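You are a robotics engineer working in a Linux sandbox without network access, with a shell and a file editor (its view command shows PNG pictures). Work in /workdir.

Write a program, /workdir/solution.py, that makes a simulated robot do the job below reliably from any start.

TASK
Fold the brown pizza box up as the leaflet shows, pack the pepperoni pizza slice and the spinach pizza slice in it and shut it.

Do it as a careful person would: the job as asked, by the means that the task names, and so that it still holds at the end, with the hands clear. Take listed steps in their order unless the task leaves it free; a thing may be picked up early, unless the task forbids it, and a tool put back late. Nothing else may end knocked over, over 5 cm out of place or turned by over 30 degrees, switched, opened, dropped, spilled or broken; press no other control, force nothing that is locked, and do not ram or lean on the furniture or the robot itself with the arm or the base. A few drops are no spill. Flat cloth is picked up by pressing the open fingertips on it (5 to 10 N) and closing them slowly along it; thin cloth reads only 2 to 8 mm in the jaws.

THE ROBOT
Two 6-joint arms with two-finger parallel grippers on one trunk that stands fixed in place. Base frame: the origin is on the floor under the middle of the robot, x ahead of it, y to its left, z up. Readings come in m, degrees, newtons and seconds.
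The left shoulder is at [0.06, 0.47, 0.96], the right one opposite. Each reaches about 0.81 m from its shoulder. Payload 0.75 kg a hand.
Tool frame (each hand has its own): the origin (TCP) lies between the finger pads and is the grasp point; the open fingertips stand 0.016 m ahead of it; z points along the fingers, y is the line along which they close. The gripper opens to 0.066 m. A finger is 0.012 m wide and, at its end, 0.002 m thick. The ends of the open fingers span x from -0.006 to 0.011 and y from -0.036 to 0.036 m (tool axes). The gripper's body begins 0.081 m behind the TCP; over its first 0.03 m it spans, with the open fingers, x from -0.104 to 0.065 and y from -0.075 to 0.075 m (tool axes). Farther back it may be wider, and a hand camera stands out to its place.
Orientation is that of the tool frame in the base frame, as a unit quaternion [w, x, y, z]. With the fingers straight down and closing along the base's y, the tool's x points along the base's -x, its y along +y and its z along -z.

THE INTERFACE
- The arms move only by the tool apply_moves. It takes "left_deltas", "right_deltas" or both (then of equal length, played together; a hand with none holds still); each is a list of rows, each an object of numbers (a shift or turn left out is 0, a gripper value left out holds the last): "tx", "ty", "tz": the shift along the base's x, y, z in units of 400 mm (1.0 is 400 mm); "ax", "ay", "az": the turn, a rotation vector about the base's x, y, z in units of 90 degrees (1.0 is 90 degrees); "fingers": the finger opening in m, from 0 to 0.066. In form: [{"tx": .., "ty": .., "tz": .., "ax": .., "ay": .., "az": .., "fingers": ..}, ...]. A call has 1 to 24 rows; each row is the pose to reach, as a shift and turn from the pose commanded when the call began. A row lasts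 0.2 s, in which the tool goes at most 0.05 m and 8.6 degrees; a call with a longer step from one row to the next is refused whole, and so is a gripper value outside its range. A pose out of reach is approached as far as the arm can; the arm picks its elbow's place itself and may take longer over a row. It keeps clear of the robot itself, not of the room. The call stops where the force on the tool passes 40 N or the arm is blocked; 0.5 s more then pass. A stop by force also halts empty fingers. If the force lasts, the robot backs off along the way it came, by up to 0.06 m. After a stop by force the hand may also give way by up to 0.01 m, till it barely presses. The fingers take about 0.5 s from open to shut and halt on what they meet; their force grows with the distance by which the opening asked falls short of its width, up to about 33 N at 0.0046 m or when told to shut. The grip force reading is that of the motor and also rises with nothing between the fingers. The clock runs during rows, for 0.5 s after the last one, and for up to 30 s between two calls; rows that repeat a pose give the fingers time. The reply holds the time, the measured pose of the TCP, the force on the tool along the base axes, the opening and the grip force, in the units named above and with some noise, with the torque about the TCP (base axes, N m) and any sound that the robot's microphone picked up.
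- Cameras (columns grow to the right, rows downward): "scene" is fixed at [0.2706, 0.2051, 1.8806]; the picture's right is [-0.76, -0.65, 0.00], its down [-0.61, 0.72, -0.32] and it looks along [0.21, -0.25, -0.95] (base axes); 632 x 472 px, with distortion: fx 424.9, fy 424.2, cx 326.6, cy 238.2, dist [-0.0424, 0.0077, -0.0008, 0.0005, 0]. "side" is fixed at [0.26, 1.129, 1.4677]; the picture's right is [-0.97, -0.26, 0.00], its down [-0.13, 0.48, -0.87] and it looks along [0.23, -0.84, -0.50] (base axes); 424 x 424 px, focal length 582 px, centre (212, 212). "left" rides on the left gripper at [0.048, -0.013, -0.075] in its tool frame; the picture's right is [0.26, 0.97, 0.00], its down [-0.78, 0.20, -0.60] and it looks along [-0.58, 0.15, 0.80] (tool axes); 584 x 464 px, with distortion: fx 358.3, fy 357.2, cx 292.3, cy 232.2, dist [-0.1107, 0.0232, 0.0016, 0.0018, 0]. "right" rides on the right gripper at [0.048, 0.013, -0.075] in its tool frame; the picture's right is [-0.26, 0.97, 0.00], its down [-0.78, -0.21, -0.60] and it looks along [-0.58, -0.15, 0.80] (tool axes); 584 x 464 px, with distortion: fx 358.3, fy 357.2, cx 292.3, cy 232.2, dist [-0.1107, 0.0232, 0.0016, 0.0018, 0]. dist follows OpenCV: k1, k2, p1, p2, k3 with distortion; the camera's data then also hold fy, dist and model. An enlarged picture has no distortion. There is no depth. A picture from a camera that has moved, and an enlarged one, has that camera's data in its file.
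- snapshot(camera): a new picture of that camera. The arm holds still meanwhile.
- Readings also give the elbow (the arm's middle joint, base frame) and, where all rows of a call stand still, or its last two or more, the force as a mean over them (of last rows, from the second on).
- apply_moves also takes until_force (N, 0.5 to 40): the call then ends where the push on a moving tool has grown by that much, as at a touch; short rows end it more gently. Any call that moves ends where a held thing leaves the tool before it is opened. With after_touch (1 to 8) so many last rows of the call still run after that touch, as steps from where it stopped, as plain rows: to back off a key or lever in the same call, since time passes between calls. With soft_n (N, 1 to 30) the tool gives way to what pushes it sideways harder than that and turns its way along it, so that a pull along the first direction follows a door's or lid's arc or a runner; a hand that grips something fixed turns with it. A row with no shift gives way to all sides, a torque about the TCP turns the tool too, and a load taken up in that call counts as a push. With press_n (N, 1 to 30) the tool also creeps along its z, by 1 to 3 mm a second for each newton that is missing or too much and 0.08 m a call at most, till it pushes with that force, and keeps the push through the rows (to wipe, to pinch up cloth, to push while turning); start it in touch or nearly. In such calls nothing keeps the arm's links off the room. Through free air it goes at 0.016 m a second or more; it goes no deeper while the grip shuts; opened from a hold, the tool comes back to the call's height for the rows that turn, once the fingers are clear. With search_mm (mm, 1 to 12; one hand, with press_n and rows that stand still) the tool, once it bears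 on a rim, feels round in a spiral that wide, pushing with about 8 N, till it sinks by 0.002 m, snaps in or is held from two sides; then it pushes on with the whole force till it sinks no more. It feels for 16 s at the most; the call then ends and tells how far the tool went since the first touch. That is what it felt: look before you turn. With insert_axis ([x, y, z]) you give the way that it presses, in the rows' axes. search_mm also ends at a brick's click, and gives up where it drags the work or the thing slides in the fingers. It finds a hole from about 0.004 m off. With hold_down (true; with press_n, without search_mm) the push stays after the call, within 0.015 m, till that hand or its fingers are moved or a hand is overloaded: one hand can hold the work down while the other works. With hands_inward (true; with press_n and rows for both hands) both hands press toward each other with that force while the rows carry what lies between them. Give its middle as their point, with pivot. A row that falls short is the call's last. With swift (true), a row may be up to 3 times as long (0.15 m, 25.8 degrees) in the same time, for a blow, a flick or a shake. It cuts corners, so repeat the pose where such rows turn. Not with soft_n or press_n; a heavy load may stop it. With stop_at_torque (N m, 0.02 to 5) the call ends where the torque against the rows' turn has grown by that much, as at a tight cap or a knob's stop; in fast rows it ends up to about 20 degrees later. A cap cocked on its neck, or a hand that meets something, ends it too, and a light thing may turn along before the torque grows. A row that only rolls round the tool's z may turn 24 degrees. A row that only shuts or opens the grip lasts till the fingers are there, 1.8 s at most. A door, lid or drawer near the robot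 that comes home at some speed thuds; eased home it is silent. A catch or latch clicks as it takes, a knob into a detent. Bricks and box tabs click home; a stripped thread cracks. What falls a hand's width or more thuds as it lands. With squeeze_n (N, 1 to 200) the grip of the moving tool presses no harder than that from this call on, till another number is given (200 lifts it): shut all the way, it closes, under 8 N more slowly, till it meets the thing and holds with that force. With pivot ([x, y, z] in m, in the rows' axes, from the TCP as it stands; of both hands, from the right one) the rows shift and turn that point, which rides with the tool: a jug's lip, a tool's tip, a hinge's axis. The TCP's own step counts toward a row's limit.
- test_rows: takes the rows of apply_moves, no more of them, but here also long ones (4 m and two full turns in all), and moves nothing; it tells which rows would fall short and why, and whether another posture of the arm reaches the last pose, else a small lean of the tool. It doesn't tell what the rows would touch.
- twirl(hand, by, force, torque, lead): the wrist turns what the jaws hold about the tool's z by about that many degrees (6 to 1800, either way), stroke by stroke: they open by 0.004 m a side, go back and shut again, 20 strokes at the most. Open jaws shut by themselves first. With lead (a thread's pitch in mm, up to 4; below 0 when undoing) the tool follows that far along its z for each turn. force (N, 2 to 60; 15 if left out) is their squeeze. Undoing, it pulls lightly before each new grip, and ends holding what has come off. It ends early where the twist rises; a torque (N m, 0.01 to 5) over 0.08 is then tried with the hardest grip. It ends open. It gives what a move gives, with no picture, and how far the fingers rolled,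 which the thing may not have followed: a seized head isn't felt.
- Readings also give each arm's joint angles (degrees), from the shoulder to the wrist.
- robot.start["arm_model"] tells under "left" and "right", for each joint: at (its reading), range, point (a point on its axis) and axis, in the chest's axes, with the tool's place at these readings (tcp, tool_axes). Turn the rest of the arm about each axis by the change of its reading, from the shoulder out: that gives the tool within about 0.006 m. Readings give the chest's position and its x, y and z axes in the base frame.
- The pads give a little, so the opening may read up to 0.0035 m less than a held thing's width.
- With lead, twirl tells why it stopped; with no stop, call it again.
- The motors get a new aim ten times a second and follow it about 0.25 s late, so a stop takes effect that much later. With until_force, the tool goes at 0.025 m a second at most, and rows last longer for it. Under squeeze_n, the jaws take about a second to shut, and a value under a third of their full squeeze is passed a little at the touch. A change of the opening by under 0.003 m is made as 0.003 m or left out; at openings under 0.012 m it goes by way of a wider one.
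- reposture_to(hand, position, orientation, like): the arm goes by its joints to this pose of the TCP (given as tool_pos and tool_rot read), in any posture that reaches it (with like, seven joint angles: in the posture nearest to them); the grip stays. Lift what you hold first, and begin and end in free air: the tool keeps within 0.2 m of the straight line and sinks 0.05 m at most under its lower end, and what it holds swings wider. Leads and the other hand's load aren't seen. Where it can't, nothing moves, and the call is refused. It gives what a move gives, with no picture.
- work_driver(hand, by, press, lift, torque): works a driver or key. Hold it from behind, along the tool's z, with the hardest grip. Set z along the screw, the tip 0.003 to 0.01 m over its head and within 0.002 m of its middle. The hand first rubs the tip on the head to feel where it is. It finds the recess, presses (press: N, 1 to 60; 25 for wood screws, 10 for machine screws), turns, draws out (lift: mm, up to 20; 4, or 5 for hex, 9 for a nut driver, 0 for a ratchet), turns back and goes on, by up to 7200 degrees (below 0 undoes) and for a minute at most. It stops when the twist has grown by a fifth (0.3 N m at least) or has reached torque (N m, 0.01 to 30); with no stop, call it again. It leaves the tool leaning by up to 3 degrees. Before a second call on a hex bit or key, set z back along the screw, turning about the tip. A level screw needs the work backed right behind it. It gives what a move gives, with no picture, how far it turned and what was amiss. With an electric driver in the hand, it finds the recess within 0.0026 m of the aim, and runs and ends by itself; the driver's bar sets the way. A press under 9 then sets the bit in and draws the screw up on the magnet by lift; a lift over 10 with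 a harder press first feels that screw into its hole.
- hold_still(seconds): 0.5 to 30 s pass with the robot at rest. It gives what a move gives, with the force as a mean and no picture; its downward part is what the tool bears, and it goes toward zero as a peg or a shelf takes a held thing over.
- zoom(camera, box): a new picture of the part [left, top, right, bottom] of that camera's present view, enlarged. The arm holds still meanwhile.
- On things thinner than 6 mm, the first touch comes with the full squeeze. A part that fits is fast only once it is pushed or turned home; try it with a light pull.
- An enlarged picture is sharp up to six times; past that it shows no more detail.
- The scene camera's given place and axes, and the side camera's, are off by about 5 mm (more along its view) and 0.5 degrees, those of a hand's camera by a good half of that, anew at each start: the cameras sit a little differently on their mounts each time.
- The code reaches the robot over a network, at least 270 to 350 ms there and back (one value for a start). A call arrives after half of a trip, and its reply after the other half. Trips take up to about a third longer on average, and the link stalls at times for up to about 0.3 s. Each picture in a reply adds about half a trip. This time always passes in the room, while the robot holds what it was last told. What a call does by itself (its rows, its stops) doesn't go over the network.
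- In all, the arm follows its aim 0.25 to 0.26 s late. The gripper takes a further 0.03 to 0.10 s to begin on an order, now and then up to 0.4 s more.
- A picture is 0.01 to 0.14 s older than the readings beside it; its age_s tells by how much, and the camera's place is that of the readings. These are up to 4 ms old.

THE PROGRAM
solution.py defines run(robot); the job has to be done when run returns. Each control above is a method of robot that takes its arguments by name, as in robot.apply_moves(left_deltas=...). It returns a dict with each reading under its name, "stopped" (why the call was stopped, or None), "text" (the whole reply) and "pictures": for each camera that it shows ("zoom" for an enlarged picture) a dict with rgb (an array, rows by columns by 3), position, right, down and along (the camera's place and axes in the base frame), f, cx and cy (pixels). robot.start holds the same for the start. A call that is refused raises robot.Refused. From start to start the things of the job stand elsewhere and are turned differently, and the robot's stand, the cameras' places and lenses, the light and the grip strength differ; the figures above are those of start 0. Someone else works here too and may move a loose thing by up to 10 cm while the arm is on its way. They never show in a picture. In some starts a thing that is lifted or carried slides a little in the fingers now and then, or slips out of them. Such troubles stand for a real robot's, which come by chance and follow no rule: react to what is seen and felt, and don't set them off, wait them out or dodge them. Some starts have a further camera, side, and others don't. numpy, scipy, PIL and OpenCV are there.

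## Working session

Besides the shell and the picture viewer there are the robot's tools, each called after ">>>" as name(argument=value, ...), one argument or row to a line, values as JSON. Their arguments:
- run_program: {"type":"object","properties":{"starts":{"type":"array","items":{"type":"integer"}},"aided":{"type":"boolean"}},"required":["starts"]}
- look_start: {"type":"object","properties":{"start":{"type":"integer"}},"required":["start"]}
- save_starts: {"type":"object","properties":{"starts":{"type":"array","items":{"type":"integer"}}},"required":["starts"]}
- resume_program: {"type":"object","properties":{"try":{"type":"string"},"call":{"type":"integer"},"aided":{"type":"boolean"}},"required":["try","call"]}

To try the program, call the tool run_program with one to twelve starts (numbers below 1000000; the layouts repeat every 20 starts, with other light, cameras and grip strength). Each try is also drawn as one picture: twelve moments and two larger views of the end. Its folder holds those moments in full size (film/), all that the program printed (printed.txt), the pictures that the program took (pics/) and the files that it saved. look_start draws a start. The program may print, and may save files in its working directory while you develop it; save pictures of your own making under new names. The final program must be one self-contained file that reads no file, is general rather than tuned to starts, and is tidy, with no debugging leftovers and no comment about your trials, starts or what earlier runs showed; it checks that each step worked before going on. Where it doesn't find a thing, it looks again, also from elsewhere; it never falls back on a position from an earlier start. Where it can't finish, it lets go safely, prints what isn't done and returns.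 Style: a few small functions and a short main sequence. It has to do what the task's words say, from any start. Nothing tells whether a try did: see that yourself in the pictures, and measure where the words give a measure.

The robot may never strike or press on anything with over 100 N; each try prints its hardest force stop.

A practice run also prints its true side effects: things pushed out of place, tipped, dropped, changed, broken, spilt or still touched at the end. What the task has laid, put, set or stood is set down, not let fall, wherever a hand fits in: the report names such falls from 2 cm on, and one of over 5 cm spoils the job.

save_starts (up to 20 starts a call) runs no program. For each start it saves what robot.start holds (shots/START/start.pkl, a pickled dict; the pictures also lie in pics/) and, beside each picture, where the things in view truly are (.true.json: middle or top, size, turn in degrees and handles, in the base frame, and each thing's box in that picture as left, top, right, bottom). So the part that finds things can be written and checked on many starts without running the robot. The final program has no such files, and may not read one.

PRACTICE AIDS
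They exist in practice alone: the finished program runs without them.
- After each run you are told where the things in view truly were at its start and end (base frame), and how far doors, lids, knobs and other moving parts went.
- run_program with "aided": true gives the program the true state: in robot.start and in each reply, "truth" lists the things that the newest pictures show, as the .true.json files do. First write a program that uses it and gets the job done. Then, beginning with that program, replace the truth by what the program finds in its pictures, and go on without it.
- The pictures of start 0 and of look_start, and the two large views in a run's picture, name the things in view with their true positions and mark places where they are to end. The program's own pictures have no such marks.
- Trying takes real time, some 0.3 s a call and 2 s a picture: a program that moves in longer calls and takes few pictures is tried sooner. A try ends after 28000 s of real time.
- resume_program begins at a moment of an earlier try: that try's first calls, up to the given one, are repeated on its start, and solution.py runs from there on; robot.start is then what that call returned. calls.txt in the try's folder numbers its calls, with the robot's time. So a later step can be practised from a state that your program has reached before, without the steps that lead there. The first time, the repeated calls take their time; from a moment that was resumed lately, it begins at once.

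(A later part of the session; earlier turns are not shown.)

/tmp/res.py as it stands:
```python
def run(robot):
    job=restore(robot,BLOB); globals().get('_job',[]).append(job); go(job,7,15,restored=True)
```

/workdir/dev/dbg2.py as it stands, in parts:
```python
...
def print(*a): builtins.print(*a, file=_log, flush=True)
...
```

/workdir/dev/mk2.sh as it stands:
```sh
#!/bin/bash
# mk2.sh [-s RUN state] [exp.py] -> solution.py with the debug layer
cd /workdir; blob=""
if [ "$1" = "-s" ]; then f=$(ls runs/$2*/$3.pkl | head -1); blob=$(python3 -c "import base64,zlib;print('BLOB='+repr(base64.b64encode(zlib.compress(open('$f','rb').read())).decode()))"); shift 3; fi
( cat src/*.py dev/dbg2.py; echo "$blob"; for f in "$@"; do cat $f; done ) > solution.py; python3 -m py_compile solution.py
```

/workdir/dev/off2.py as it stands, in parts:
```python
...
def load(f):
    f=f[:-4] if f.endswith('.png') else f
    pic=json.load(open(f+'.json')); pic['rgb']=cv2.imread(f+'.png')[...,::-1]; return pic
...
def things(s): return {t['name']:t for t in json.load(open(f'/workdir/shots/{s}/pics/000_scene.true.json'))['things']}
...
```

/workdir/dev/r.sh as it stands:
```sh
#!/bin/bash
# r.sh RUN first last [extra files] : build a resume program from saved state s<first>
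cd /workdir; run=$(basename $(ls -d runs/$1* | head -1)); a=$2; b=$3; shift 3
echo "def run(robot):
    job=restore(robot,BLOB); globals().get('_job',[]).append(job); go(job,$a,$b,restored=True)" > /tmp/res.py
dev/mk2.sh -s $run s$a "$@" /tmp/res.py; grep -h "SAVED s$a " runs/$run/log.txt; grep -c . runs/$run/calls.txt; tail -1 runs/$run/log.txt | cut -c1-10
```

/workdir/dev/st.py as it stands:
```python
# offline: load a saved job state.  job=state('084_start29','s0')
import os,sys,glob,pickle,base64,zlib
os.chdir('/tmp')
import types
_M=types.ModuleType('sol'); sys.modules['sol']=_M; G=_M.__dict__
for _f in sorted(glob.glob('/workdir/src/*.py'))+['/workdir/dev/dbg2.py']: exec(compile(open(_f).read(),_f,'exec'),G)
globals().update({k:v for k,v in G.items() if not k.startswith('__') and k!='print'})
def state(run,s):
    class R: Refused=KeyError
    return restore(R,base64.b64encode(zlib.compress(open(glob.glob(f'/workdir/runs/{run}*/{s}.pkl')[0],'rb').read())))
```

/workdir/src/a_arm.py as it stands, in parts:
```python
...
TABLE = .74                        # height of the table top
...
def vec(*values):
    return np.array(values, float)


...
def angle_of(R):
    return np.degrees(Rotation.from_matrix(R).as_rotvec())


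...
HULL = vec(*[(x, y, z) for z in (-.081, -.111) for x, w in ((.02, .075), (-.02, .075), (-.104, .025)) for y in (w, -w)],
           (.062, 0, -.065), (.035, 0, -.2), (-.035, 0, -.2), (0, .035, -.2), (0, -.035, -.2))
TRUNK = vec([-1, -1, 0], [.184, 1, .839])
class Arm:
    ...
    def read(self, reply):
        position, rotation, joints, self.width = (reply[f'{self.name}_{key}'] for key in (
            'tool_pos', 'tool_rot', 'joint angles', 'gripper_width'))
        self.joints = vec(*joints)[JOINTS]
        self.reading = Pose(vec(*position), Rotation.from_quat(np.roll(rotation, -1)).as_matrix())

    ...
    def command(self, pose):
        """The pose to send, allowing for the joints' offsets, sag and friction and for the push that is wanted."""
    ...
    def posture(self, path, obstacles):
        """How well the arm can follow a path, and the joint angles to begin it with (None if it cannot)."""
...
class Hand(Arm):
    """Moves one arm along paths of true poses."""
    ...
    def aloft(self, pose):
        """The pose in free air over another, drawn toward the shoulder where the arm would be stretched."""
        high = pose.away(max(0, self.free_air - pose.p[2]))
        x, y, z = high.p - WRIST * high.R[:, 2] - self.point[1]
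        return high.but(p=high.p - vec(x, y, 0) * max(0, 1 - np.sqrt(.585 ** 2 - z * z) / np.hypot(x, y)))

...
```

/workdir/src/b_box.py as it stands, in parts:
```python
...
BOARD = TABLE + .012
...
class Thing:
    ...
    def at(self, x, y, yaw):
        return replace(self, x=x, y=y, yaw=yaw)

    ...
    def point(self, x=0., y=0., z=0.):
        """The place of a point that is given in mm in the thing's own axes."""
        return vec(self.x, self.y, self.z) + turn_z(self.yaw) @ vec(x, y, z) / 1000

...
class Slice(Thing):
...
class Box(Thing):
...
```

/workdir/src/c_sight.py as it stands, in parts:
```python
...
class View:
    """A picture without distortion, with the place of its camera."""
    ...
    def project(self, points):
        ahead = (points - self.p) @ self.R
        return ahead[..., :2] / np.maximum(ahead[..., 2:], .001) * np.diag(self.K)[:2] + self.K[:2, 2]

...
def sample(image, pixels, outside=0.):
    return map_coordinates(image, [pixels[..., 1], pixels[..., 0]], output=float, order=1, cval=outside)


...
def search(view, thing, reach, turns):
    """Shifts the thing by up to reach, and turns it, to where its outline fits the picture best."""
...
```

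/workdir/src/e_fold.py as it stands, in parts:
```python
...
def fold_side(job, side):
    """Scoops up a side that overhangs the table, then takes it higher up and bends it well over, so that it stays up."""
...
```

```bash
cd /workdir; cat > /tmp/b.py <<'E'
exec(open('/workdir/dev/st.py').read())
job=state('084_start29','s0')
G['bring']=lambda *a,**k:0
def begin(s,ways):
    way=ways[0]
    path=sum(way,[s.aloft(way[0][0])])
    for i,p in enumerate(path[:16]):
        b=p.p+HULL@p.R.T; d=np.maximum(b[:,0]-.184,b[:,2]-.839); k=d.argmin(); print(i,p.p,HULL[k],b[k],round(d[k],4),'wrist',p.p-.2*p.R[:,2])
    raise SystemExit
Hand.begin=begin
job.box=job.box.at(.425,.232,1)
fold_side(job,'right')
E
python3 /tmp/b.py
```

```text
0 [0.287 0.205 0.89 ] [ 0.02  -0.075 -0.081] [0.193 0.223 0.949] 0.1098 wrist [0.235 0.204 1.083]
1 [0.287 0.205 0.831] [ 0.02  -0.075 -0.081] [0.193 0.223 0.89 ] 0.0506 wrist [0.235 0.204 1.024]
2 [0.3   0.205 0.782] [ 0.02  -0.075 -0.081] [0.206 0.223 0.841] 0.022 wrist [0.248 0.204 0.976]
3 [0.305 0.205 0.76 ] [ 0.02  -0.075 -0.111] [0.199 0.223 0.843] 0.015 wrist [0.243 0.204 0.951]
4 [0.307 0.205 0.753] [ 0.02  -0.075 -0.111] [0.192 0.223 0.821] 0.008 wrist [0.223 0.203 0.934]
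5 [0.31  0.205 0.748] [ 0.02  -0.075 -0.111] [0.187 0.223 0.8  ] 0.0027 wrist [0.201 0.203 0.916]
6 [0.322 0.205 0.741] [ 0.02  -0.075 -0.111] [0.19  0.223 0.766] 0.0061 wrist [0.181 0.203 0.882]
7 [0.319 0.205 0.738] [ 0.02  -0.075 -0.111] [0.187 0.223 0.763] 0.0032 wrist [0.178 0.203 0.879]
8 [0.316 0.205 0.741] [ 0.02  -0.075 -0.111] [0.184 0.223 0.767] 0.0002 wrist [0.175 0.203 0.883]
9 [0.314 0.205 0.744] [ 0.02  -0.075 -0.111] [0.182 0.223 0.77 ] -0.002 wrist [0.172 0.203 0.886]
10 [0.313 0.205 0.748] [ 0.02  -0.075 -0.111] [0.181 0.223 0.774] -0.0029 wrist [0.172 0.203 0.89 ]
11 [0.318 0.205 0.757] [ 0.02  -0.075 -0.111] [0.187 0.223 0.783] 0.0025 wrist [0.177 0.203 0.898]
12 [0.318 0.205 0.757] [ 0.02  -0.075 -0.111] [0.187 0.223 0.783] 0.0025 wrist [0.177 0.203 0.898]
13 [0.321 0.205 0.76 ] [ 0.02  -0.075 -0.111] [0.196 0.223 0.807] 0.0119 wrist [0.207 0.203 0.923]
14 [0.325 0.205 0.761] [ 0.02  -0.075 -0.111] [0.209 0.223 0.83 ] 0.0254 wrist [0.24  0.204 0.943]
15 [0.328 0.205 0.763] [ 0.02  -0.075 -0.111] [0.227 0.224 0.851] 0.0428 wrist [0.277 0.204 0.956]
```

```bash
cd /workdir && cat > /tmp/b.py <<'E'
exec(open('/workdir/dev/st.py').read())
import re
G['bring']=lambda *a,**k:0
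class Out(Exception): pass
def begin(s,ways):
    ps=[s.posture(sum(way,[s.aloft(way[0][0])]),[]) for way in ways]; i=int(np.argmax([p[0] for p in ps])); s.q=ps[i][1]
    way=ways[i]; path=sum(way,[s.aloft(way[0][0])]); a=[];c=[]
    for p in path[:16]:
        b=p.p+HULL@p.R.T; a.append(np.maximum(b[:,0]-.184,b[:,2]-.839).min())
        p=s.command(p); b=p.p+HULL@p.R.T; c.append(np.maximum(b[:,0]-.184,b[:,2]-.839).min())
    print(f'   clear model {min(a)*1000:.0f} cmd {min(c)*1000:.0f} score {ps[i][0]:.1f} way {i}',end='')
    raise Out
Hand.begin=begin
for d in sorted(glob.glob('/workdir/runs/07[6-8]*')+glob.glob('/workdir/runs/084*')):
    if not os.path.exists(d+'/s0.pkl'): continue
    run=d.split('/')[-1]; job=state(run,'s0'); log=open(d+'/log.txt').read()
    yaw=np.degrees((job.left.flaws[6]-job.right.flaws[6])/940)
    print(run,f'edge {job.edge:.3f} shoulderyaw {-yaw:.1f}',end='')
    for k,side in ((0,'right'),(1,'left')):
        m=re.search(rf'== {k} fold_side.*?(?=scooped|MISS)',log,re.S)
        if not m: continue
        x=re.findall(r'look \(([-.\d]+),([-.\d]+),([-.\d]+)\) \S+ d=\[(.*?)\] (\S+)',m[0])[-1]
        job.box=Box(*map(float,x[:3]))
        if k==0: print(' d',x[3],x[4],end='')
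        try: fold_side(job,side)
        except Out: pass
    print()
E
python3 /tmp/b.py
```

```text
076_start16 edge 0.353 shoulderyaw 0.7 d -2.   1.6 0.2   clear model 16 cmd 12 score 0.5 way 1   clear model 14 cmd 8 score 0.7 way 0
076_start19 edge 0.349 shoulderyaw -0.4 d -0.6 -3.5 -0.7   clear model 9 cmd 9 score 0.8 way 0   clear model 11 cmd 11 score 0.8 way 0
076_start3 edge 0.347 shoulderyaw 0.0 d -1.9  4.4 0.5   clear model 9 cmd 9 score 0.8 way 0   clear model 9 cmd 10 score 0.8 way 0
076_start4 edge 0.352 shoulderyaw -1.1 d 13.  -6.8 -0.7   clear model 15 cmd 11 score 0.7 way 0   clear model 13 cmd 10 score 0.8 way 0
076_start9 edge 0.343 shoulderyaw -0.1 d -6.9 -2.7 0.1   clear model 8 cmd 5 score 0.9 way 0   clear model 4 cmd -1 score 0.8 way 0
077_start22 edge 0.348 shoulderyaw 0.6 d -1.1  2.9 0.2   clear model 14 cmd 18 score 0.6 way 0   clear model 9 cmd 18 score 0.8 way 0
077_start25 edge 0.349 shoulderyaw -0.1 d  2.  -0.6 0.4   clear model 11 cmd 14 score 0.7 way 0   clear model 11 cmd 14 score 0.8 way 0
077_start26 edge 0.347 shoulderyaw -0.7 d  2.9 -6.1 -1.0   clear model 11 cmd 10 score 0.7 way 0   clear model 10 cmd 9 score 0.8 way 0
077_start27 edge 0.340 shoulderyaw -0.7 d -0.6 -5.1 -0.9   clear model 3 cmd 1 score 0.8 way 0   clear model 2 cmd -0 score 0.8 way 0
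077_start28 edge 0.361 shoulderyaw 0.6 d 8.5 0.2 0.7   clear model 16 cmd 15 score 0.6 way 1   clear model 16 cmd 15 score 0.5 way 1
077_start30 edge 0.348 shoulderyaw 0.5 d -4.1  1.5 0.5   clear model 10 cmd 16 score 0.7 way 0   clear model 9 cmd 15 score 0.8 way 0
078_start26 edge 0.348 shoulderyaw -0.6 d  3.2 -6.5 -1.0   clear model 12 cmd 11 score 0.7 way 0   clear model 10 cmd 9 score 0.8 way 0
078_start27 edge 0.339 shoulderyaw -0.7 d -0.5 -5.2 -0.9   clear model 1 cmd -1 score 0.8 way 0   clear model 2 cmd -0 score 0.8 way 0
078_start30 edge 0.349 shoulderyaw 0.5 d -4.2  2.2 0.5   clear model 12 cmd 17 score 0.7 way 0   clear model 10 cmd 15 score 0.8 way 0
078_start31 edge 0.344 shoulderyaw 0.3 d -3.9  5.9 0.5   clear model 6 cmd 5 score 0.8 way 0   clear model 5 cmd 4 score 0.8 way 0
078_start32 edge 0.352 shoulderyaw 1.0 d -0.6  3.5 0.6   clear model 16 cmd 16 score 0.5 way 1   clear model 14 cmd 16 score 0.6 way 0
078_start33 edge 0.347 shoulderyaw 0.8 d -0.   5.3 1.1   clear model 12 cmd 15 score 0.7 way 0   clear model 7 cmd 15 score 0.8 way 0
078_start34 edge 0.346 shoulderyaw -0.5 d  1.7 -1.3 0.2   clear model 9 cmd 4 score 0.8 way 0   clear model 9 cmd 4 score 0.8 way 0
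078_start35 edge 0.359 shoulderyaw -0.3 d  3.9 -2.9 0.1   clear model 16 cmd 18 score 0.7 way 0   clear model 16 cmd 18 score 0.8 way 0
084_start29 edge 0.337 shoulderyaw -1.3 d -1.6 -9.6 -1.5   clear model -3 cmd -11 score 0.9 way 0
084_start36 edge 0.350 shoulderyaw 0.7 d -2.6  2.2 0.5   clear model 14 cmd 9 score 0.5 way 0   clear model 11 cmd 6 score 0.8 way 0
084_start37 edge 0.356 shoulderyaw 0.0 d -3.6 -0.8 0.1   clear model 16 cmd 18 score 0.6 way 0   clear model 16 cmd 17 score 0.6 way 0
084_start38 edge 0.343 shoulderyaw 0.5 d -7.8  6.4 0.8   clear model 6 cmd 4 score 0.8 way 0   clear model 5 cmd 3 score 0.8 way 0
```

```bash
cd /workdir && cat > /tmp/c.py <<'E'
exec(open('/workdir/dev/off2.py').read())
from scipy.stats import theilslopes
for s in range(20):
    st=pickle.load(open(f'/workdir/shots/{s}/start.pkl','rb')); v=View(st['pictures']['scene'])
    xs=np.arange(.2,.6,.001); ys=np.arange(-.4,.55,.01)
    top=sample(v.green,v.project(vec(*[[(x,y,TABLE) for y in ys] for x in xs])))>.25
    S=cv2.erode(top.astype('u1'),np.ones((18,1)),anchor=(0,0)); e=xs[S.argmax(0)]; ok=S.any(0)&(e<np.percentile(e[S.any(0)],25)+.025)
    sl,ic=theilslopes(e[ok],ys[ok])[:2]; print(s,f'p25 {np.percentile(e[S.any(0)],25):.3f} line {ic:.3f} slope {np.degrees(sl):.1f} n {ok.sum()} rms {np.median(abs(e[ok]-ic-sl*ys[ok]))*1000:.1f}', ys[ok][[0,-1]])
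E
python3 /tmp/c.py
```

```text
0 p25 0.350 line 0.351 slope 0.1 n 50 rms 0.9 [-0.4   0.54]
1 p25 0.360 line 0.361 slope -0.1 n 57 rms 0.6 [-0.4   0.45]
2 p25 0.348 line 0.349 slope 0.2 n 41 rms 0.7 [-0.36  0.52]
3 p25 0.347 line 0.347 slope -0.1 n 88 rms 0.4 [-0.4   0.54]
4 p25 0.344 line 0.345 slope 0.5 n 70 rms 1.4 [-0.4   0.54]
5 p25 0.341 line 0.343 slope 0.5 n 51 rms 0.8 [-0.39  0.54]
6 p25 0.366 line 0.367 slope 0.2 n 35 rms 0.4 [-0.4   0.54]
7 p25 0.349 line 0.349 slope 0.0 n 48 rms 0.0 [-0.4   0.54]
8 p25 0.344 line 0.344 slope 0.2 n 62 rms 0.4 [-0.4   0.54]
9 p25 0.354 line 0.354 slope 0.0 n 44 rms 0.5 [-0.4   0.03]
10 p25 0.345 line 0.344 slope 0.1 n 28 rms 0.1 [-0.19  0.5 ]
11 p25 0.360 line 0.361 slope 0.1 n 45 rms 0.7 [-0.4   0.54]
12 p25 0.351 line 0.352 slope 0.1 n 44 rms 0.8 [-0.4   0.54]
13 p25 0.336 line 0.339 slope 0.3 n 51 rms 0.9 [-0.4   0.54]
14 p25 0.355 line 0.354 slope -0.3 n 32 rms 1.6 [-0.4   0.54]
15 p25 0.356 line 0.356 slope 0.1 n 41 rms 0.1 [-0.4   0.54]
16 p25 0.352 line 0.353 slope -0.1 n 57 rms 0.8 [-0.4   0.54]
17 p25 0.350 line 0.353 slope 0.6 n 43 rms 0.6 [-0.4   0.54]
18 p25 0.354 line 0.355 slope 0.1 n 56 rms 0.7 [-0.4   0.54]
19 p25 0.355 line 0.357 slope 0.3 n 44 rms 0.6 [-0.4   0.49]
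```

```bash
cd /workdir && cat > dev/x2.py <<'E'
TRUNK[1,0]=.17
_go=go
def go(job,*a,**k): job.body.obstacles=[TRUNK]; _go(job,*a,**k)
E
dev/r.sh 084_start29 0 1 dev/x2.py; grep -rh "would meet\|out of reach" runs/*/log.txt runs/*/printed.txt 2>/dev/null | cut -c1-330 | sort | uniq | tail -12
```

```text
SAVED s0 at call 82
120
[119] fail
TEXT 2 ['right hand out of reach, approached as far as the arm can: row 16 (row 16: joint 2 at its end (1 is at the shoulder); short by 0.026 m and 0.0 degrees)']
TEXT 23 ['left hand out of reach, approached as far as the arm can: row 2 (row 2: joint 6 at its end (1 is at the shoulder); short by 0.009 m and 1.0 degrees)']
TEXT 3 ['right hand out of reach, approached as far as the arm can: row 1 (row 1: joint 2 at its end (1 is at the shoulder); short by 0.025 m and 0.0 degrees)']
TEXT 4 ['right hand out of reach, approached as far as the arm can: row 1 (row 1: joint 2 at its end (1 is at the shoulder); short by 0.035 m and 0.0 degrees)']
TEXT 5 ['right hand out of reach, approached as far as the arm can: row 2 (row 2: joint 2 at its end (1 is at the shoulder); short by 0.005 m and 1.0 degrees)']
TEXT 6 ['left hand out of reach, approached as far as the arm can: row 2 (row 2: joint 2 at its end (1 is at the shoulder); short by 0.006 m and 1.0 degrees)']
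TEXT 66 ["left hand out of reach, approached as far as the arm can: row 4 (row 4: the arm would meet the robot's body; short by 0.01 m and 4.0 degrees)"]
TEXT 68 ["left hand out of reach, approached as far as the arm can: row 7 (row 7: the arm would meet the robot's body; short by 0.004 m and 0.0 degrees)"]
TEXT 71 ['left hand out of reach, approached as far as the arm can: row 12 (row 12: joint 2 at its end (1 is at the shoulder); short by 0.003 m and 1.0 degrees)']
TEXT 87 ['right hand out of reach, approached as far as the arm can: row 3 (row 3: the arm is stretched; short by 0.005 m and 0.0 degrees)', 'stops so far: 13, the hardest at 51 N']
TEXT 87 ['right hand out of reach, approached as far as the arm can: row 3 (row 3: the arm is stretched; short by 0.008 m and 0.0 degrees)', 'stops so far: 11, the hardest at 47 N']
left hand out of reach, approached as far as the arm can: row 3 (row 3: the arm can't take that pose from this posture; short by 0.006 m and 8.0 degrees)
```

>>> resume_program(
  try="084_start29",
  call=82,
  aided=true,
)

```text
start 29: the program ran to its end; ended at 538 s after 200 calls; force stops 0; side effects: none; picture: runs/085_start29/film.png
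truly, at the start (base frame, m): brown pizza box middle [0.478, 0.203, 0.741], turned -174.0 degrees; pepperoni pizza slice middle [0.599, -0.297, 0.763], turned -76.0 degrees; brown pizza box inside top [0.478, 0.201, 0.743], turned -174.0 degrees; spinach pizza slice middle [0.732, -0.271, 0.763], turned -83.0 degrees; brown pizza box right side middle [0.362, 0.191, 0.741], turned to 0.0 degrees (shut 90.0, open 0.0); brown pizza box right back ear middle [0.375, 0.071, 0.741], turned to 0.0 degrees (shut 90.0, open 0.0); brown pizza box right front ear middle [0.35, 0.313, 0.741], turned to -0.0 degrees (shut 90.0, open 0.0); brown pizza box back wall middle [0.49, 0.083, 0.741], turned to -0.0 degrees (shut 90.0, open 0.0); brown pizza box front wall middle [0.465, 0.323, 0.741], turned to -0.0 degrees (shut 90.0, open 0.0); brown pizza box wall top middle [0.462, 0.35, 0.741], turned to -0.0 degrees (shut 90.0, open 0.0); brown pizza box inner wall middle [0.46, 0.377, 0.741], turned to 0.0 degrees (shut 90.0, open 0.0); brown pizza box left side middle [0.593, 0.215, 0.741], turned to 0.0 degrees (shut 90.0, open 0.0); brown pizza box right lid wing middle [0.397, -0.046, 0.741], turned to 0.0 degrees (shut 90.0, open 0.0); brown pizza box left back ear middle [0.605, 0.095, 0.741], turned to 0.0 degrees (shut 90.0, open 0.0); brown pizza box lid middle [0.502, -0.032, 0.741], turned to 0.0 degrees (shut 90.0, open 0.0); brown pizza box left front ear middle [0.58, 0.337, 0.741], turned to -0.0 degrees (shut 90.0, open 0.0)
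truly, at the end (base frame, m): brown pizza box middle [0.432, 0.249, 0.742], turned 180.0 degrees; pepperoni pizza slice middle [0.599, -0.297, 0.763], turned -76.0 degrees; brown pizza box inside top [0.432, 0.247, 0.743], turned 180.0 degrees; spinach pizza slice middle [0.732, -0.271, 0.763], turned -83.0 degrees; brown pizza box right side middle [0.317, 0.249, 0.742], turned to 0.4 degrees (shut 90.0, open 0.0); brown pizza box right back ear middle [0.317, 0.129, 0.742], turned to 0.2 degrees (shut 90.0, open 0.0); brown pizza box right front ear middle [0.317, 0.371, 0.742], turned to 0.1 degrees (shut 90.0, open 0.0); brown pizza box back wall middle [0.432, 0.128, 0.742], turned to -0.0 degrees (shut 90.0, open 0.0); brown pizza box front wall middle [0.432, 0.369, 0.742], turned to 0.1 degrees (shut 90.0, open 0.0); brown pizza box wall top middle [0.433, 0.397, 0.742], turned to 0.1 degrees (shut 90.0, open 0.0); brown pizza box right lid wing middle [0.326, 0.009, 0.742], turned to 0.2 degrees (shut 90.0, open 0.0); brown pizza box inner wall middle [0.433, 0.424, 0.742], turned to 0.0 degrees (shut 90.0, open 0.0); brown pizza box left side middle [0.548, 0.249, 0.742], turned to 0.3 degrees (shut 90.0, open 0.0); brown pizza box lid middle [0.432, 0.012, 0.741], turned to 0.0 degrees (shut 90.0, open 0.0); brown pizza box left back ear middle [0.548, 0.128, 0.742], turned to 0.3 degrees (shut 90.0, open 0.0); brown pizza box left front ear middle [0.548, 0.371, 0.742], turned to 0.2 degrees (shut 90.0, open 0.0)
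truly, parts that move: brown pizza box right side turns from 90 (shut) to 0 (open) degrees: 0 at the start, 0 to 0.4 on the way, 0.4 at the end; brown pizza box right back ear turns from 90 (shut) to 0 (open) degrees: 0 at the start, 0 to 0.2 on the way, 0.2 at the end; brown pizza box right front ear turns from 90 (shut) to 0 (open) degrees: -0 at the start, -0 to 0.2 on the way, 0.1 at the end; brown pizza box back wall turns from 90 (shut) to 0 (open) degrees: -0 at the start, -0 to -0 on the way, -0 at the end; brown pizza box front wall turns from 90 (shut) to 0 (open) degrees: -0 at the start, -0.1 to 0.1 on the way, 0.1 at the end; brown pizza box wall top turns from 90 (shut) to 0 (open) degrees: -0 at the start, -0 to 0.1 on the way, 0.1 at the end; brown pizza box inner wall turns from 90 (shut) to 0 (open) degrees: 0 at the start, 0 to 0.1 on the way, 0 at the end; brown pizza box left side turns from 90 (shut) to 0 (open) degrees: 0 at the start, 0 to 0.4 on the way, 0.3 at the end
```

```bash
cd /workdir && cut -c1-260 runs/085_start29/log.txt | head -40
```

```text
SAVED s0 at call 0
== 0 fold_side right
[1]   look (0.474,0.192,4) 0.98 d=[ -3.7 -11. ] -1.6 
TEXT 4 ["left joints allow a turn about the tool's z of: [200.0, -150.0]", "right joints allow a turn about the tool's z of: [200.0, -140.0]"]
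[5]   confirm (0.474,0.192,4) 0.98 d=[ -3.8 -10.9] -1.6 
[13]   look (0.432,0.232,1) 0.98 d=[ -0.8 -10.2] -1.1 
[17]   confirm (0.432,0.232,1) 0.98 d=[ -0.8 -10.2] -1.1 
[25]   look (0.427,0.233,1) 0.97 d=[ -1.  -10.4] -1.4 
[28]   confirm (0.427,0.233,1) 0.95 d=[ -1.1 -10.4] -1.4 
TEXT 30 ["left hand out of reach, approached as far as the arm can: row 2 (row 2: the arm would meet the robot's body; short by 0.005 m and 0.0 degrees)"]
fold_side: a move was stopped: left hand out of reach, approached as far as the arm can: row 2 (row 2: the arm would meet the robot's body; short by 0.005 m and 0.0 degrees)
[31] MISS:  ([0.43, 0.242], 2, 0) l[  2   1 -15]F[ 2 -2  3]w46
TEXT 34 ["left hand out of reach, approached as far as the arm can: row 1 (row 1: the arm would meet the robot's body; short by 0.021 m and 0.0 degrees)"]
TEXT 35 ["left hand out of reach, approached as far as the arm can: row 1 (row 1: the arm would meet the robot's body; short by 0.02 m and 0.0 degrees)"]
[37]   look (0.430,0.299,1) 0.11 d=[-105.3   -4.3] 24.5 
[38]   look (0.535,0.289,-26) 0.98 d=[ -0.1 -13.6] -1.6 
[42]   confirm (0.535,0.290,-26) 0.95 d=[  0.1 -13.2] -1.7 
[50]   look (0.461,0.235,-9) 0.97 d=[ -0.9 -10.9] -1.2 
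[54]   confirm (0.461,0.235,-9) 0.98 d=[ -0.8 -10.6] -1.3 
[62]   look (0.452,0.243,-6) 0.98 d=[ -1.5 -10.2] -1.6 
[66]   confirm (0.452,0.243,-6) 0.98 d=[ -1.5 -10.1] -1.6 
[74]   look (0.437,0.237,-3) 0.98 d=[ -1.1 -10.4] -1.2 
[78]   confirm (0.437,0.237,-3) 0.98 d=[ -0.9 -10.2] -1.3 
[86]   look (0.434,0.240,-2) 0.98 d=[-0.6 -9.7] -1.8 
[90]   confirm (0.435,0.240,-2) 0.98 d=[-0.5 -9.8] -1.8 
[98]   look (0.428,0.237,-1) 0.98 d=[-0.1 -9.8] -1.1 
[101]   confirm (0.428,0.237,-1) 0.95 d=[-0.3 -9.8] -1.1 
TEXT 102 ["left hand out of reach, approached as far as the arm can: row 9 (row 9: the arm would meet the robot's body; short by 0.003 m and 2.0 degrees)"]
fold_side: a move was stopped: left hand out of reach, approached as far as the arm can: row 9 (row 9: the arm would meet the robot's body; short by 0.003 m and 2.0 degrees)
[103] MISS:  ([0.428, 0.247], 0, 0) l[-2  0  1]F[0 0 3]w66
TEXT 106 ["left hand out of reach, approached as far as the arm can: row 1 (row 1: the arm would meet the robot's body; short by 0.004 m and 0.0 degrees)"]
TEXT 107 ["left hand out of reach, approached as far as the arm can: row 1 (row 1: the arm would meet the robot's body; short by 0.036 m and 1.0 degrees)"]
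[109]   look (0.444,0.290,-7) 0.11 d=[-89.5 -16.2] 18.8 
[110]   look (0.533,0.292,-27) 0.99 d=[ -0.1 -13.5] -1.4 
[114]   confirm (0.533,0.293,-28) 0.94 d=[  0.2 -13.1] -1.6 
[122]   look (0.460,0.238,-9) 0.98 d=[ -1.5 -11. ] -1.0 
[126]   confirm (0.461,0.238,-9) 0.98 d=[ -1.4 -11. ] -1.1 
[134]   look (0.452,0.241,-6) 0.98 d=[ -0.9 -10.1] -1.2 
[138]   confirm (0.452,0.241,-6) 0.98 d=[ -0.8 -10. ] -1.3 
[146]   look (0.441,0.239,-4) 0.98 d=[ -0.9 -10. ] -1.3 
```

```bash
cd /workdir && cat > /tmp/c.py <<'E'
exec(open('/workdir/dev/st.py').read())
from scipy.stats import theilslopes
import re,json
for d in sorted(glob.glob('/workdir/runs/07[6-8]*')+glob.glob('/workdir/runs/084*')):
    if not os.path.exists(d+'/s0.pkl'): continue
    run=d.split('/')[-1]; job=state(run,'s0')
    f=sorted(glob.glob(d+'/pics/*zoom*.png'))[0][:-4]; pic=json.load(open(f+'.json')); pic['rgb']=cv2.imread(f+'.png')[...,::-1]
    v=View(pic); out=[]
    for k in range(2):
        if k: v.p,v.R=job.scene.p,job.scene_turn@v.R
        xs=np.arange(.2,.6,.001); ys=np.arange(-.4,.55,.01)
        top=sample(v.green,v.project(vec(*[[(x,y,TABLE) for y in ys] for x in xs])))>.25
        S=cv2.erode(top.astype('u1'),np.ones((18,1)),anchor=(0,0)); e=xs[S.argmax(0)]; ok=S.any(0)&(e<np.percentile(e[S.any(0)],25)+.02)
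        sl,ic=theilslopes(e[ok],ys[ok])[:2]; out.append(f'line {ic:.3f} at.2 {ic+.2*sl:.3f} slope {np.degrees(sl):4.1f} n {ok.sum()}')
    print(run,f'edge {job.edge:.3f}',' | '.join(out),angle_of(job.scene_turn).round(2), v.size)
E
python3 /tmp/c.py
```

```text
076_start16 edge 0.353 line 0.353 at.2 0.352 slope -0.2 n 57 | line 0.354 at.2 0.353 slope -0.4 n 57 [-0.1  -0.27  0.25] [632. 472.]
076_start19 edge 0.349 line 0.357 at.2 0.358 slope  0.3 n 44 | line 0.351 at.2 0.352 slope  0.3 n 42 [-0.16  0.39  0.02] [632. 472.]
076_start3 edge 0.347 line 0.347 at.2 0.347 slope -0.1 n 89 | line 0.347 at.2 0.347 slope  0.0 n 88 [ 0.87  0.13 -0.03] [632. 472.]
076_start4 edge 0.352 line 0.345 at.2 0.346 slope  0.4 n 63 | line 0.354 at.2 0.357 slope  1.0 n 61 [ 0.92 -0.22 -0.43] [632. 472.]
076_start9 edge 0.343 line 0.354 at.2 0.353 slope -0.4 n 44 | line 0.344 at.2 0.344 slope  0.0 n 44 [ 0.33  0.38 -0.21] [632. 472.]
077_start22 edge 0.348 line 0.358 at.2 0.360 slope  0.4 n 52 | line 0.351 at.2 0.349 slope -0.4 n 52 [0.19 0.79 0.82] [632. 472.]
077_start25 edge 0.349 line 0.351 at.2 0.351 slope  0.0 n 54 | line 0.349 at.2 0.349 slope  0.0 n 53 [ 0.37 -0.09  0.09] [632. 472.]
077_start26 edge 0.347 line 0.356 at.2 0.356 slope  0.2 n 42 | line 0.352 at.2 0.355 slope  1.1 n 43 [ 0.08  0.19 -0.9 ] [632. 472.]
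077_start27 edge 0.340 line 0.346 at.2 0.348 slope  0.6 n 48 | line 0.344 at.2 0.347 slope  0.9 n 48 [-0.34  0.12 -0.32] [632. 472.]
077_start28 edge 0.361 line 0.346 at.2 0.346 slope  0.0 n 58 | line 0.362 at.2 0.361 slope -0.2 n 58 [0.65 0.17 0.17] [632. 472.]
077_start30 edge 0.348 line 0.354 at.2 0.354 slope -0.2 n 53 | line 0.349 at.2 0.348 slope -0.3 n 54 [0.39 0.42 0.03] [632. 472.]
078_start26 edge 0.348 line 0.356 at.2 0.356 slope  0.2 n 42 | line 0.351 at.2 0.355 slope  1.0 n 43 [ 0.    0.18 -0.88] [632. 472.]
078_start27 edge 0.339 line 0.346 at.2 0.348 slope  0.6 n 48 | line 0.344 at.2 0.347 slope  0.9 n 49 [-0.35  0.05 -0.34] [632. 472.]
078_start30 edge 0.349 line 0.354 at.2 0.354 slope -0.2 n 53 | line 0.350 at.2 0.349 slope -0.2 n 54 [0.28 0.35 0.03] [632. 472.]
078_start31 edge 0.344 line 0.352 at.2 0.351 slope -0.4 n 50 | line 0.347 at.2 0.345 slope -0.4 n 52 [0.24 0.05 0.04] [632. 472.]
078_start32 edge 0.352 line 0.343 at.2 0.341 slope -0.4 n 49 | line 0.354 at.2 0.352 slope -0.7 n 50 [1.24 0.1  0.1 ] [632. 472.]
078_start33 edge 0.347 line 0.355 at.2 0.355 slope  0.0 n 53 | line 0.349 at.2 0.347 slope -0.6 n 54 [0.44 0.51 0.57] [632. 472.]
078_start34 edge 0.346 line 0.356 at.2 0.356 slope  0.2 n 88 | line 0.348 at.2 0.348 slope  0.3 n 88 [0.58 0.5  0.04] [632. 472.]
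078_start35 edge 0.359 line 0.351 at.2 0.350 slope -0.1 n 42 | line 0.359 at.2 0.359 slope  0.0 n 43 [ 2.04  0.27 -0.14] [632. 472.]
084_start29 edge 0.337 line 0.348 at.2 0.349 slope  0.2 n 63 | line 0.342 at.2 0.347 slope  1.4 n 63 [ 0.23  0.63 -1.26] [632. 472.]
084_start36 edge 0.350 line 0.350 at.2 0.349 slope -0.4 n 58 | line 0.352 at.2 0.350 slope -0.5 n 57 [ 0.16 -0.19  0.07] [632. 472.]
084_start37 edge 0.356 line 0.355 at.2 0.350 slope -1.4 n 21 | line 0.346 at.2 0.343 slope -1.0 n 22 [-0.04  0.33  0.07] [632. 472.]
084_start38 edge 0.343 line 0.354 at.2 0.355 slope  0.3 n 52 | line 0.344 at.2 0.342 slope -0.4 n 53 [0.03 0.42 0.74] [632. 472.]
```

```bash
cd /workdir && cat > /tmp/c.py <<'E'
exec(open('/workdir/dev/st.py').read())
exec(open('/workdir/dev/off2.py').read().split('def load')[1].join(['def load','']).split('def draw')[0])
ims=[]
for run in ('084_start37','084_start29','078_start35','078_start32','076_start4','078_start34'):
    d='/workdir/runs/'+run; job=state(run,'s0')
    v=View(load(sorted(glob.glob(d+'/pics/*zoom*.png'))[0])); v.p,v.R=job.scene.p,job.scene_turn@v.R
    xs=np.arange(.25,.45,.001); ys=np.arange(-.5,.6,.002)
    px=v.project(vec(*[[(x,y,TABLE) for y in ys] for x in xs]))
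    g=sample(v.green,px); rgb=np.dstack([sample(c,px) for c in v.rgb])-8
    ims.append(np.hstack([np.clip(rgb,0,255),np.dstack([np.clip(g*400+60,0,255)]*3)]).astype('u1'))
cv2.imwrite('/workdir/pics/m.png',np.vstack(ims)[...,::-1])
E
python3 /tmp/c.py
```

```text
(no output)
```

View /workdir/pics/m.png

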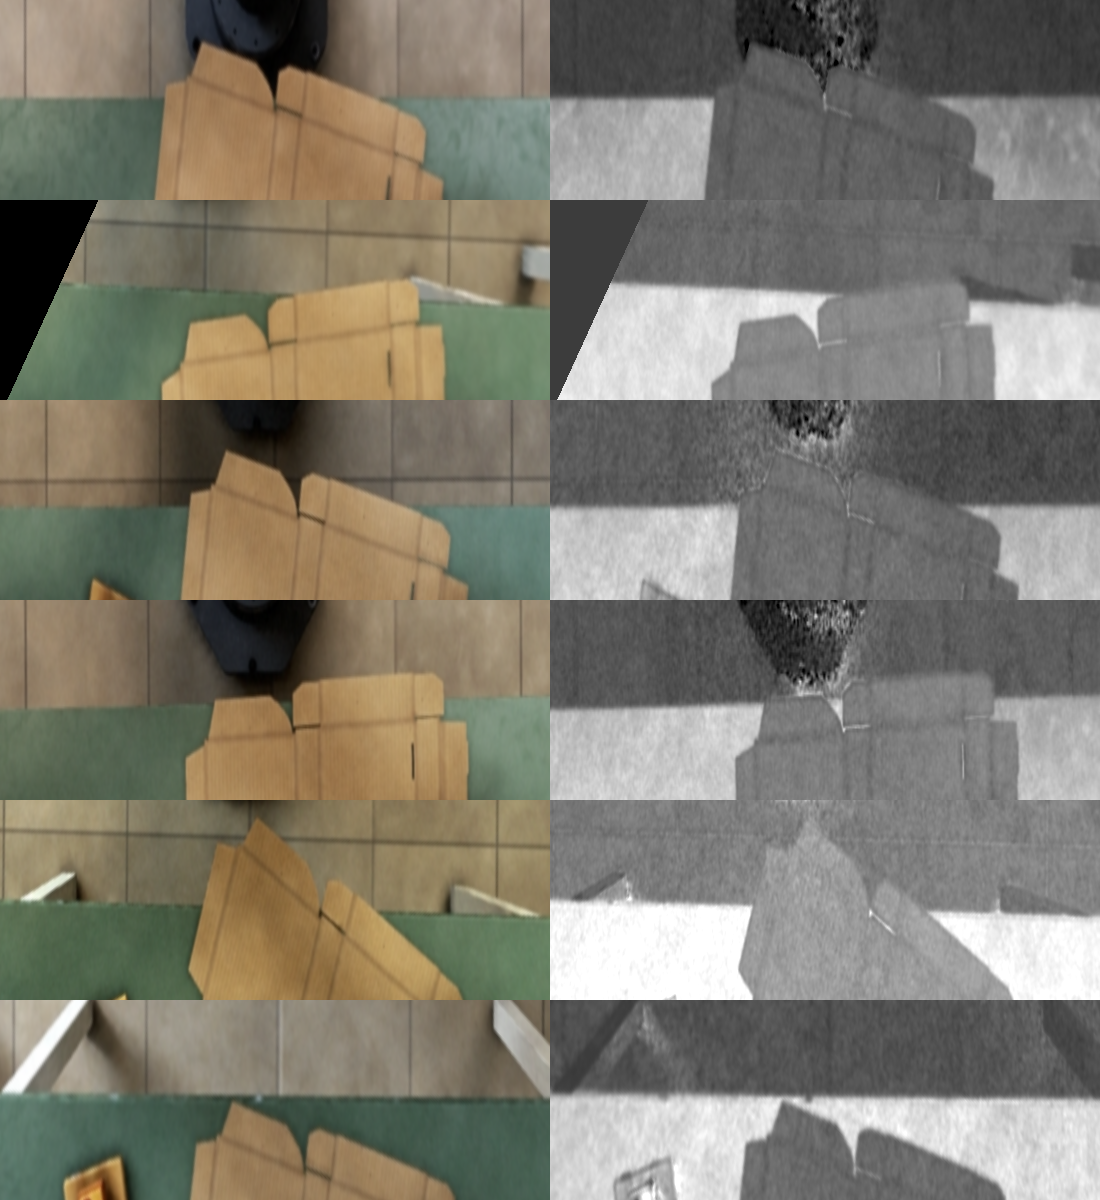

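```bash
cd /workdir && grep -h -B2 "^      z" runs/084*/log.txt | cut -c1-150; cat > /tmp/c.py <<'E'
exec(open('/workdir/dev/off2.py').read())
for s in range(20):
    st=pickle.load(open(f'/workdir/shots/{s}/start.pkl','rb')); v=View(st['pictures']['scene']); T=things(s)
    t=[x for n,x in T.items() if 'spinach' in n][0]; p=Slice(*t['centre'][:2],t['yaw']+90,BOARD); p=search(v,p,.03,[0])
    ring=v.project(vec(*[p.point(x,y) for x in range(-50,51,10) for y in (-34,34)])); tab=v.project(vec(*[(x,-.47,TABLE) for x in np.arange(.4,.7,.02)]))
    r,g,b=v.rgb
    print(s,*[f'{n} board {np.median(sample(im,ring)):.2f} table {np.median(sample(im,tab)):.2f} |' for n,im in (('green',v.green),('r/g',np.log(r/g)))])
E
python3 /tmp/c.py
```

```text
[499]   pepperoni (0.456,-0.219,-15) 0.93 d=[1.7 4.4] 0.5 
[502]   hand (0.455,-0.220,-16) 0.93 d=[1.5 3.1] 0.5 
      z 0.0002
--
[515]   spinach (0.583,-0.261,-23) 0.93 d=[0.1 6.9] 0.5 
[518]   hand (0.586,-0.263,-22) 0.78 d=[2.5 4.9] 0.6 
      z -0.0004
--
[477]   pepperoni (0.539,-0.262,9) 0.91 d=[-4.6  2.7] -0.3 
[480]   hand (0.539,-0.264,9) 0.90 d=[-5.3  0.5] -0.1 
      z -0.001
--
[493]   spinach (0.673,-0.249,2) 0.93 d=[-6.   2.3] -0.1 
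[496]   hand (0.674,-0.250,2) 0.75 d=[-5.3  0.9] -0.1 
      z -0.0008
--
[464]   pepperoni (0.524,-0.311,17) 0.93 d=[-3.1 11.1] 0.8 
[467]   hand (0.523,-0.314,17) 0.88 d=[-3.9  8.2] 0.7 
      z -0.0013
--
[480]   spinach (0.654,-0.279,10) 0.93 d=[-4.8 13. ] 1.0 
[483]   hand (0.655,-0.281,10) 0.77 d=[-3.7 10.7] 0.8 
      z -0.0012
0 green board 0.32 table 0.40 | r/g board 0.32 table -0.31 |
1 green board 0.31 table 0.37 | r/g board 0.39 table -0.19 |
2 green board 0.26 table -0.06 | r/g board 0.37 table -0.09 |
3 green board 0.25 table 0.36 | r/g board 0.40 table -0.22 |
4 green board 0.42 table 0.51 | r/g board 0.41 table -0.24 |
5 green board 0.26 table 0.37 | r/g board 0.41 table -0.22 |
6 green board 0.27 table 0.37 | r/g board 0.43 table -0.24 |
7 green board 0.30 table 0.39 | r/g board 0.40 table -0.26 |
8 green board 0.32 table 0.42 | r/g board 0.41 table -0.26 |
9 green board 0.22 table 0.33 | r/g board 0.41 table -0.20 |
10 green board 0.21 table 0.36 | r/g board 0.30 table -0.30 |
11 green board 0.28 table 0.37 | r/g board 0.37 table -0.27 |
12 green board 0.25 table 0.34 | r/g board 0.40 table -0.24 |
13 green board 0.29 table 0.35 | r/g board 0.45 table -0.16 |
14 green board 0.20 table 0.30 | r/g board 0.37 table -0.22 |
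15 green board 0.32 table 0.41 | r/g board 0.37 table -0.26 |
16 green board 0.25 table 0.34 | r/g board 0.39 table -0.21 |
17 green board 0.27 table 0.00 | r/g board 0.35 table 0.00 |
18 green board 0.31 table 0.38 | r/g board 0.45 table -0.23 |
19 green board 0.32 table 0.37 | r/g board 0.43 table -0.25 |
```

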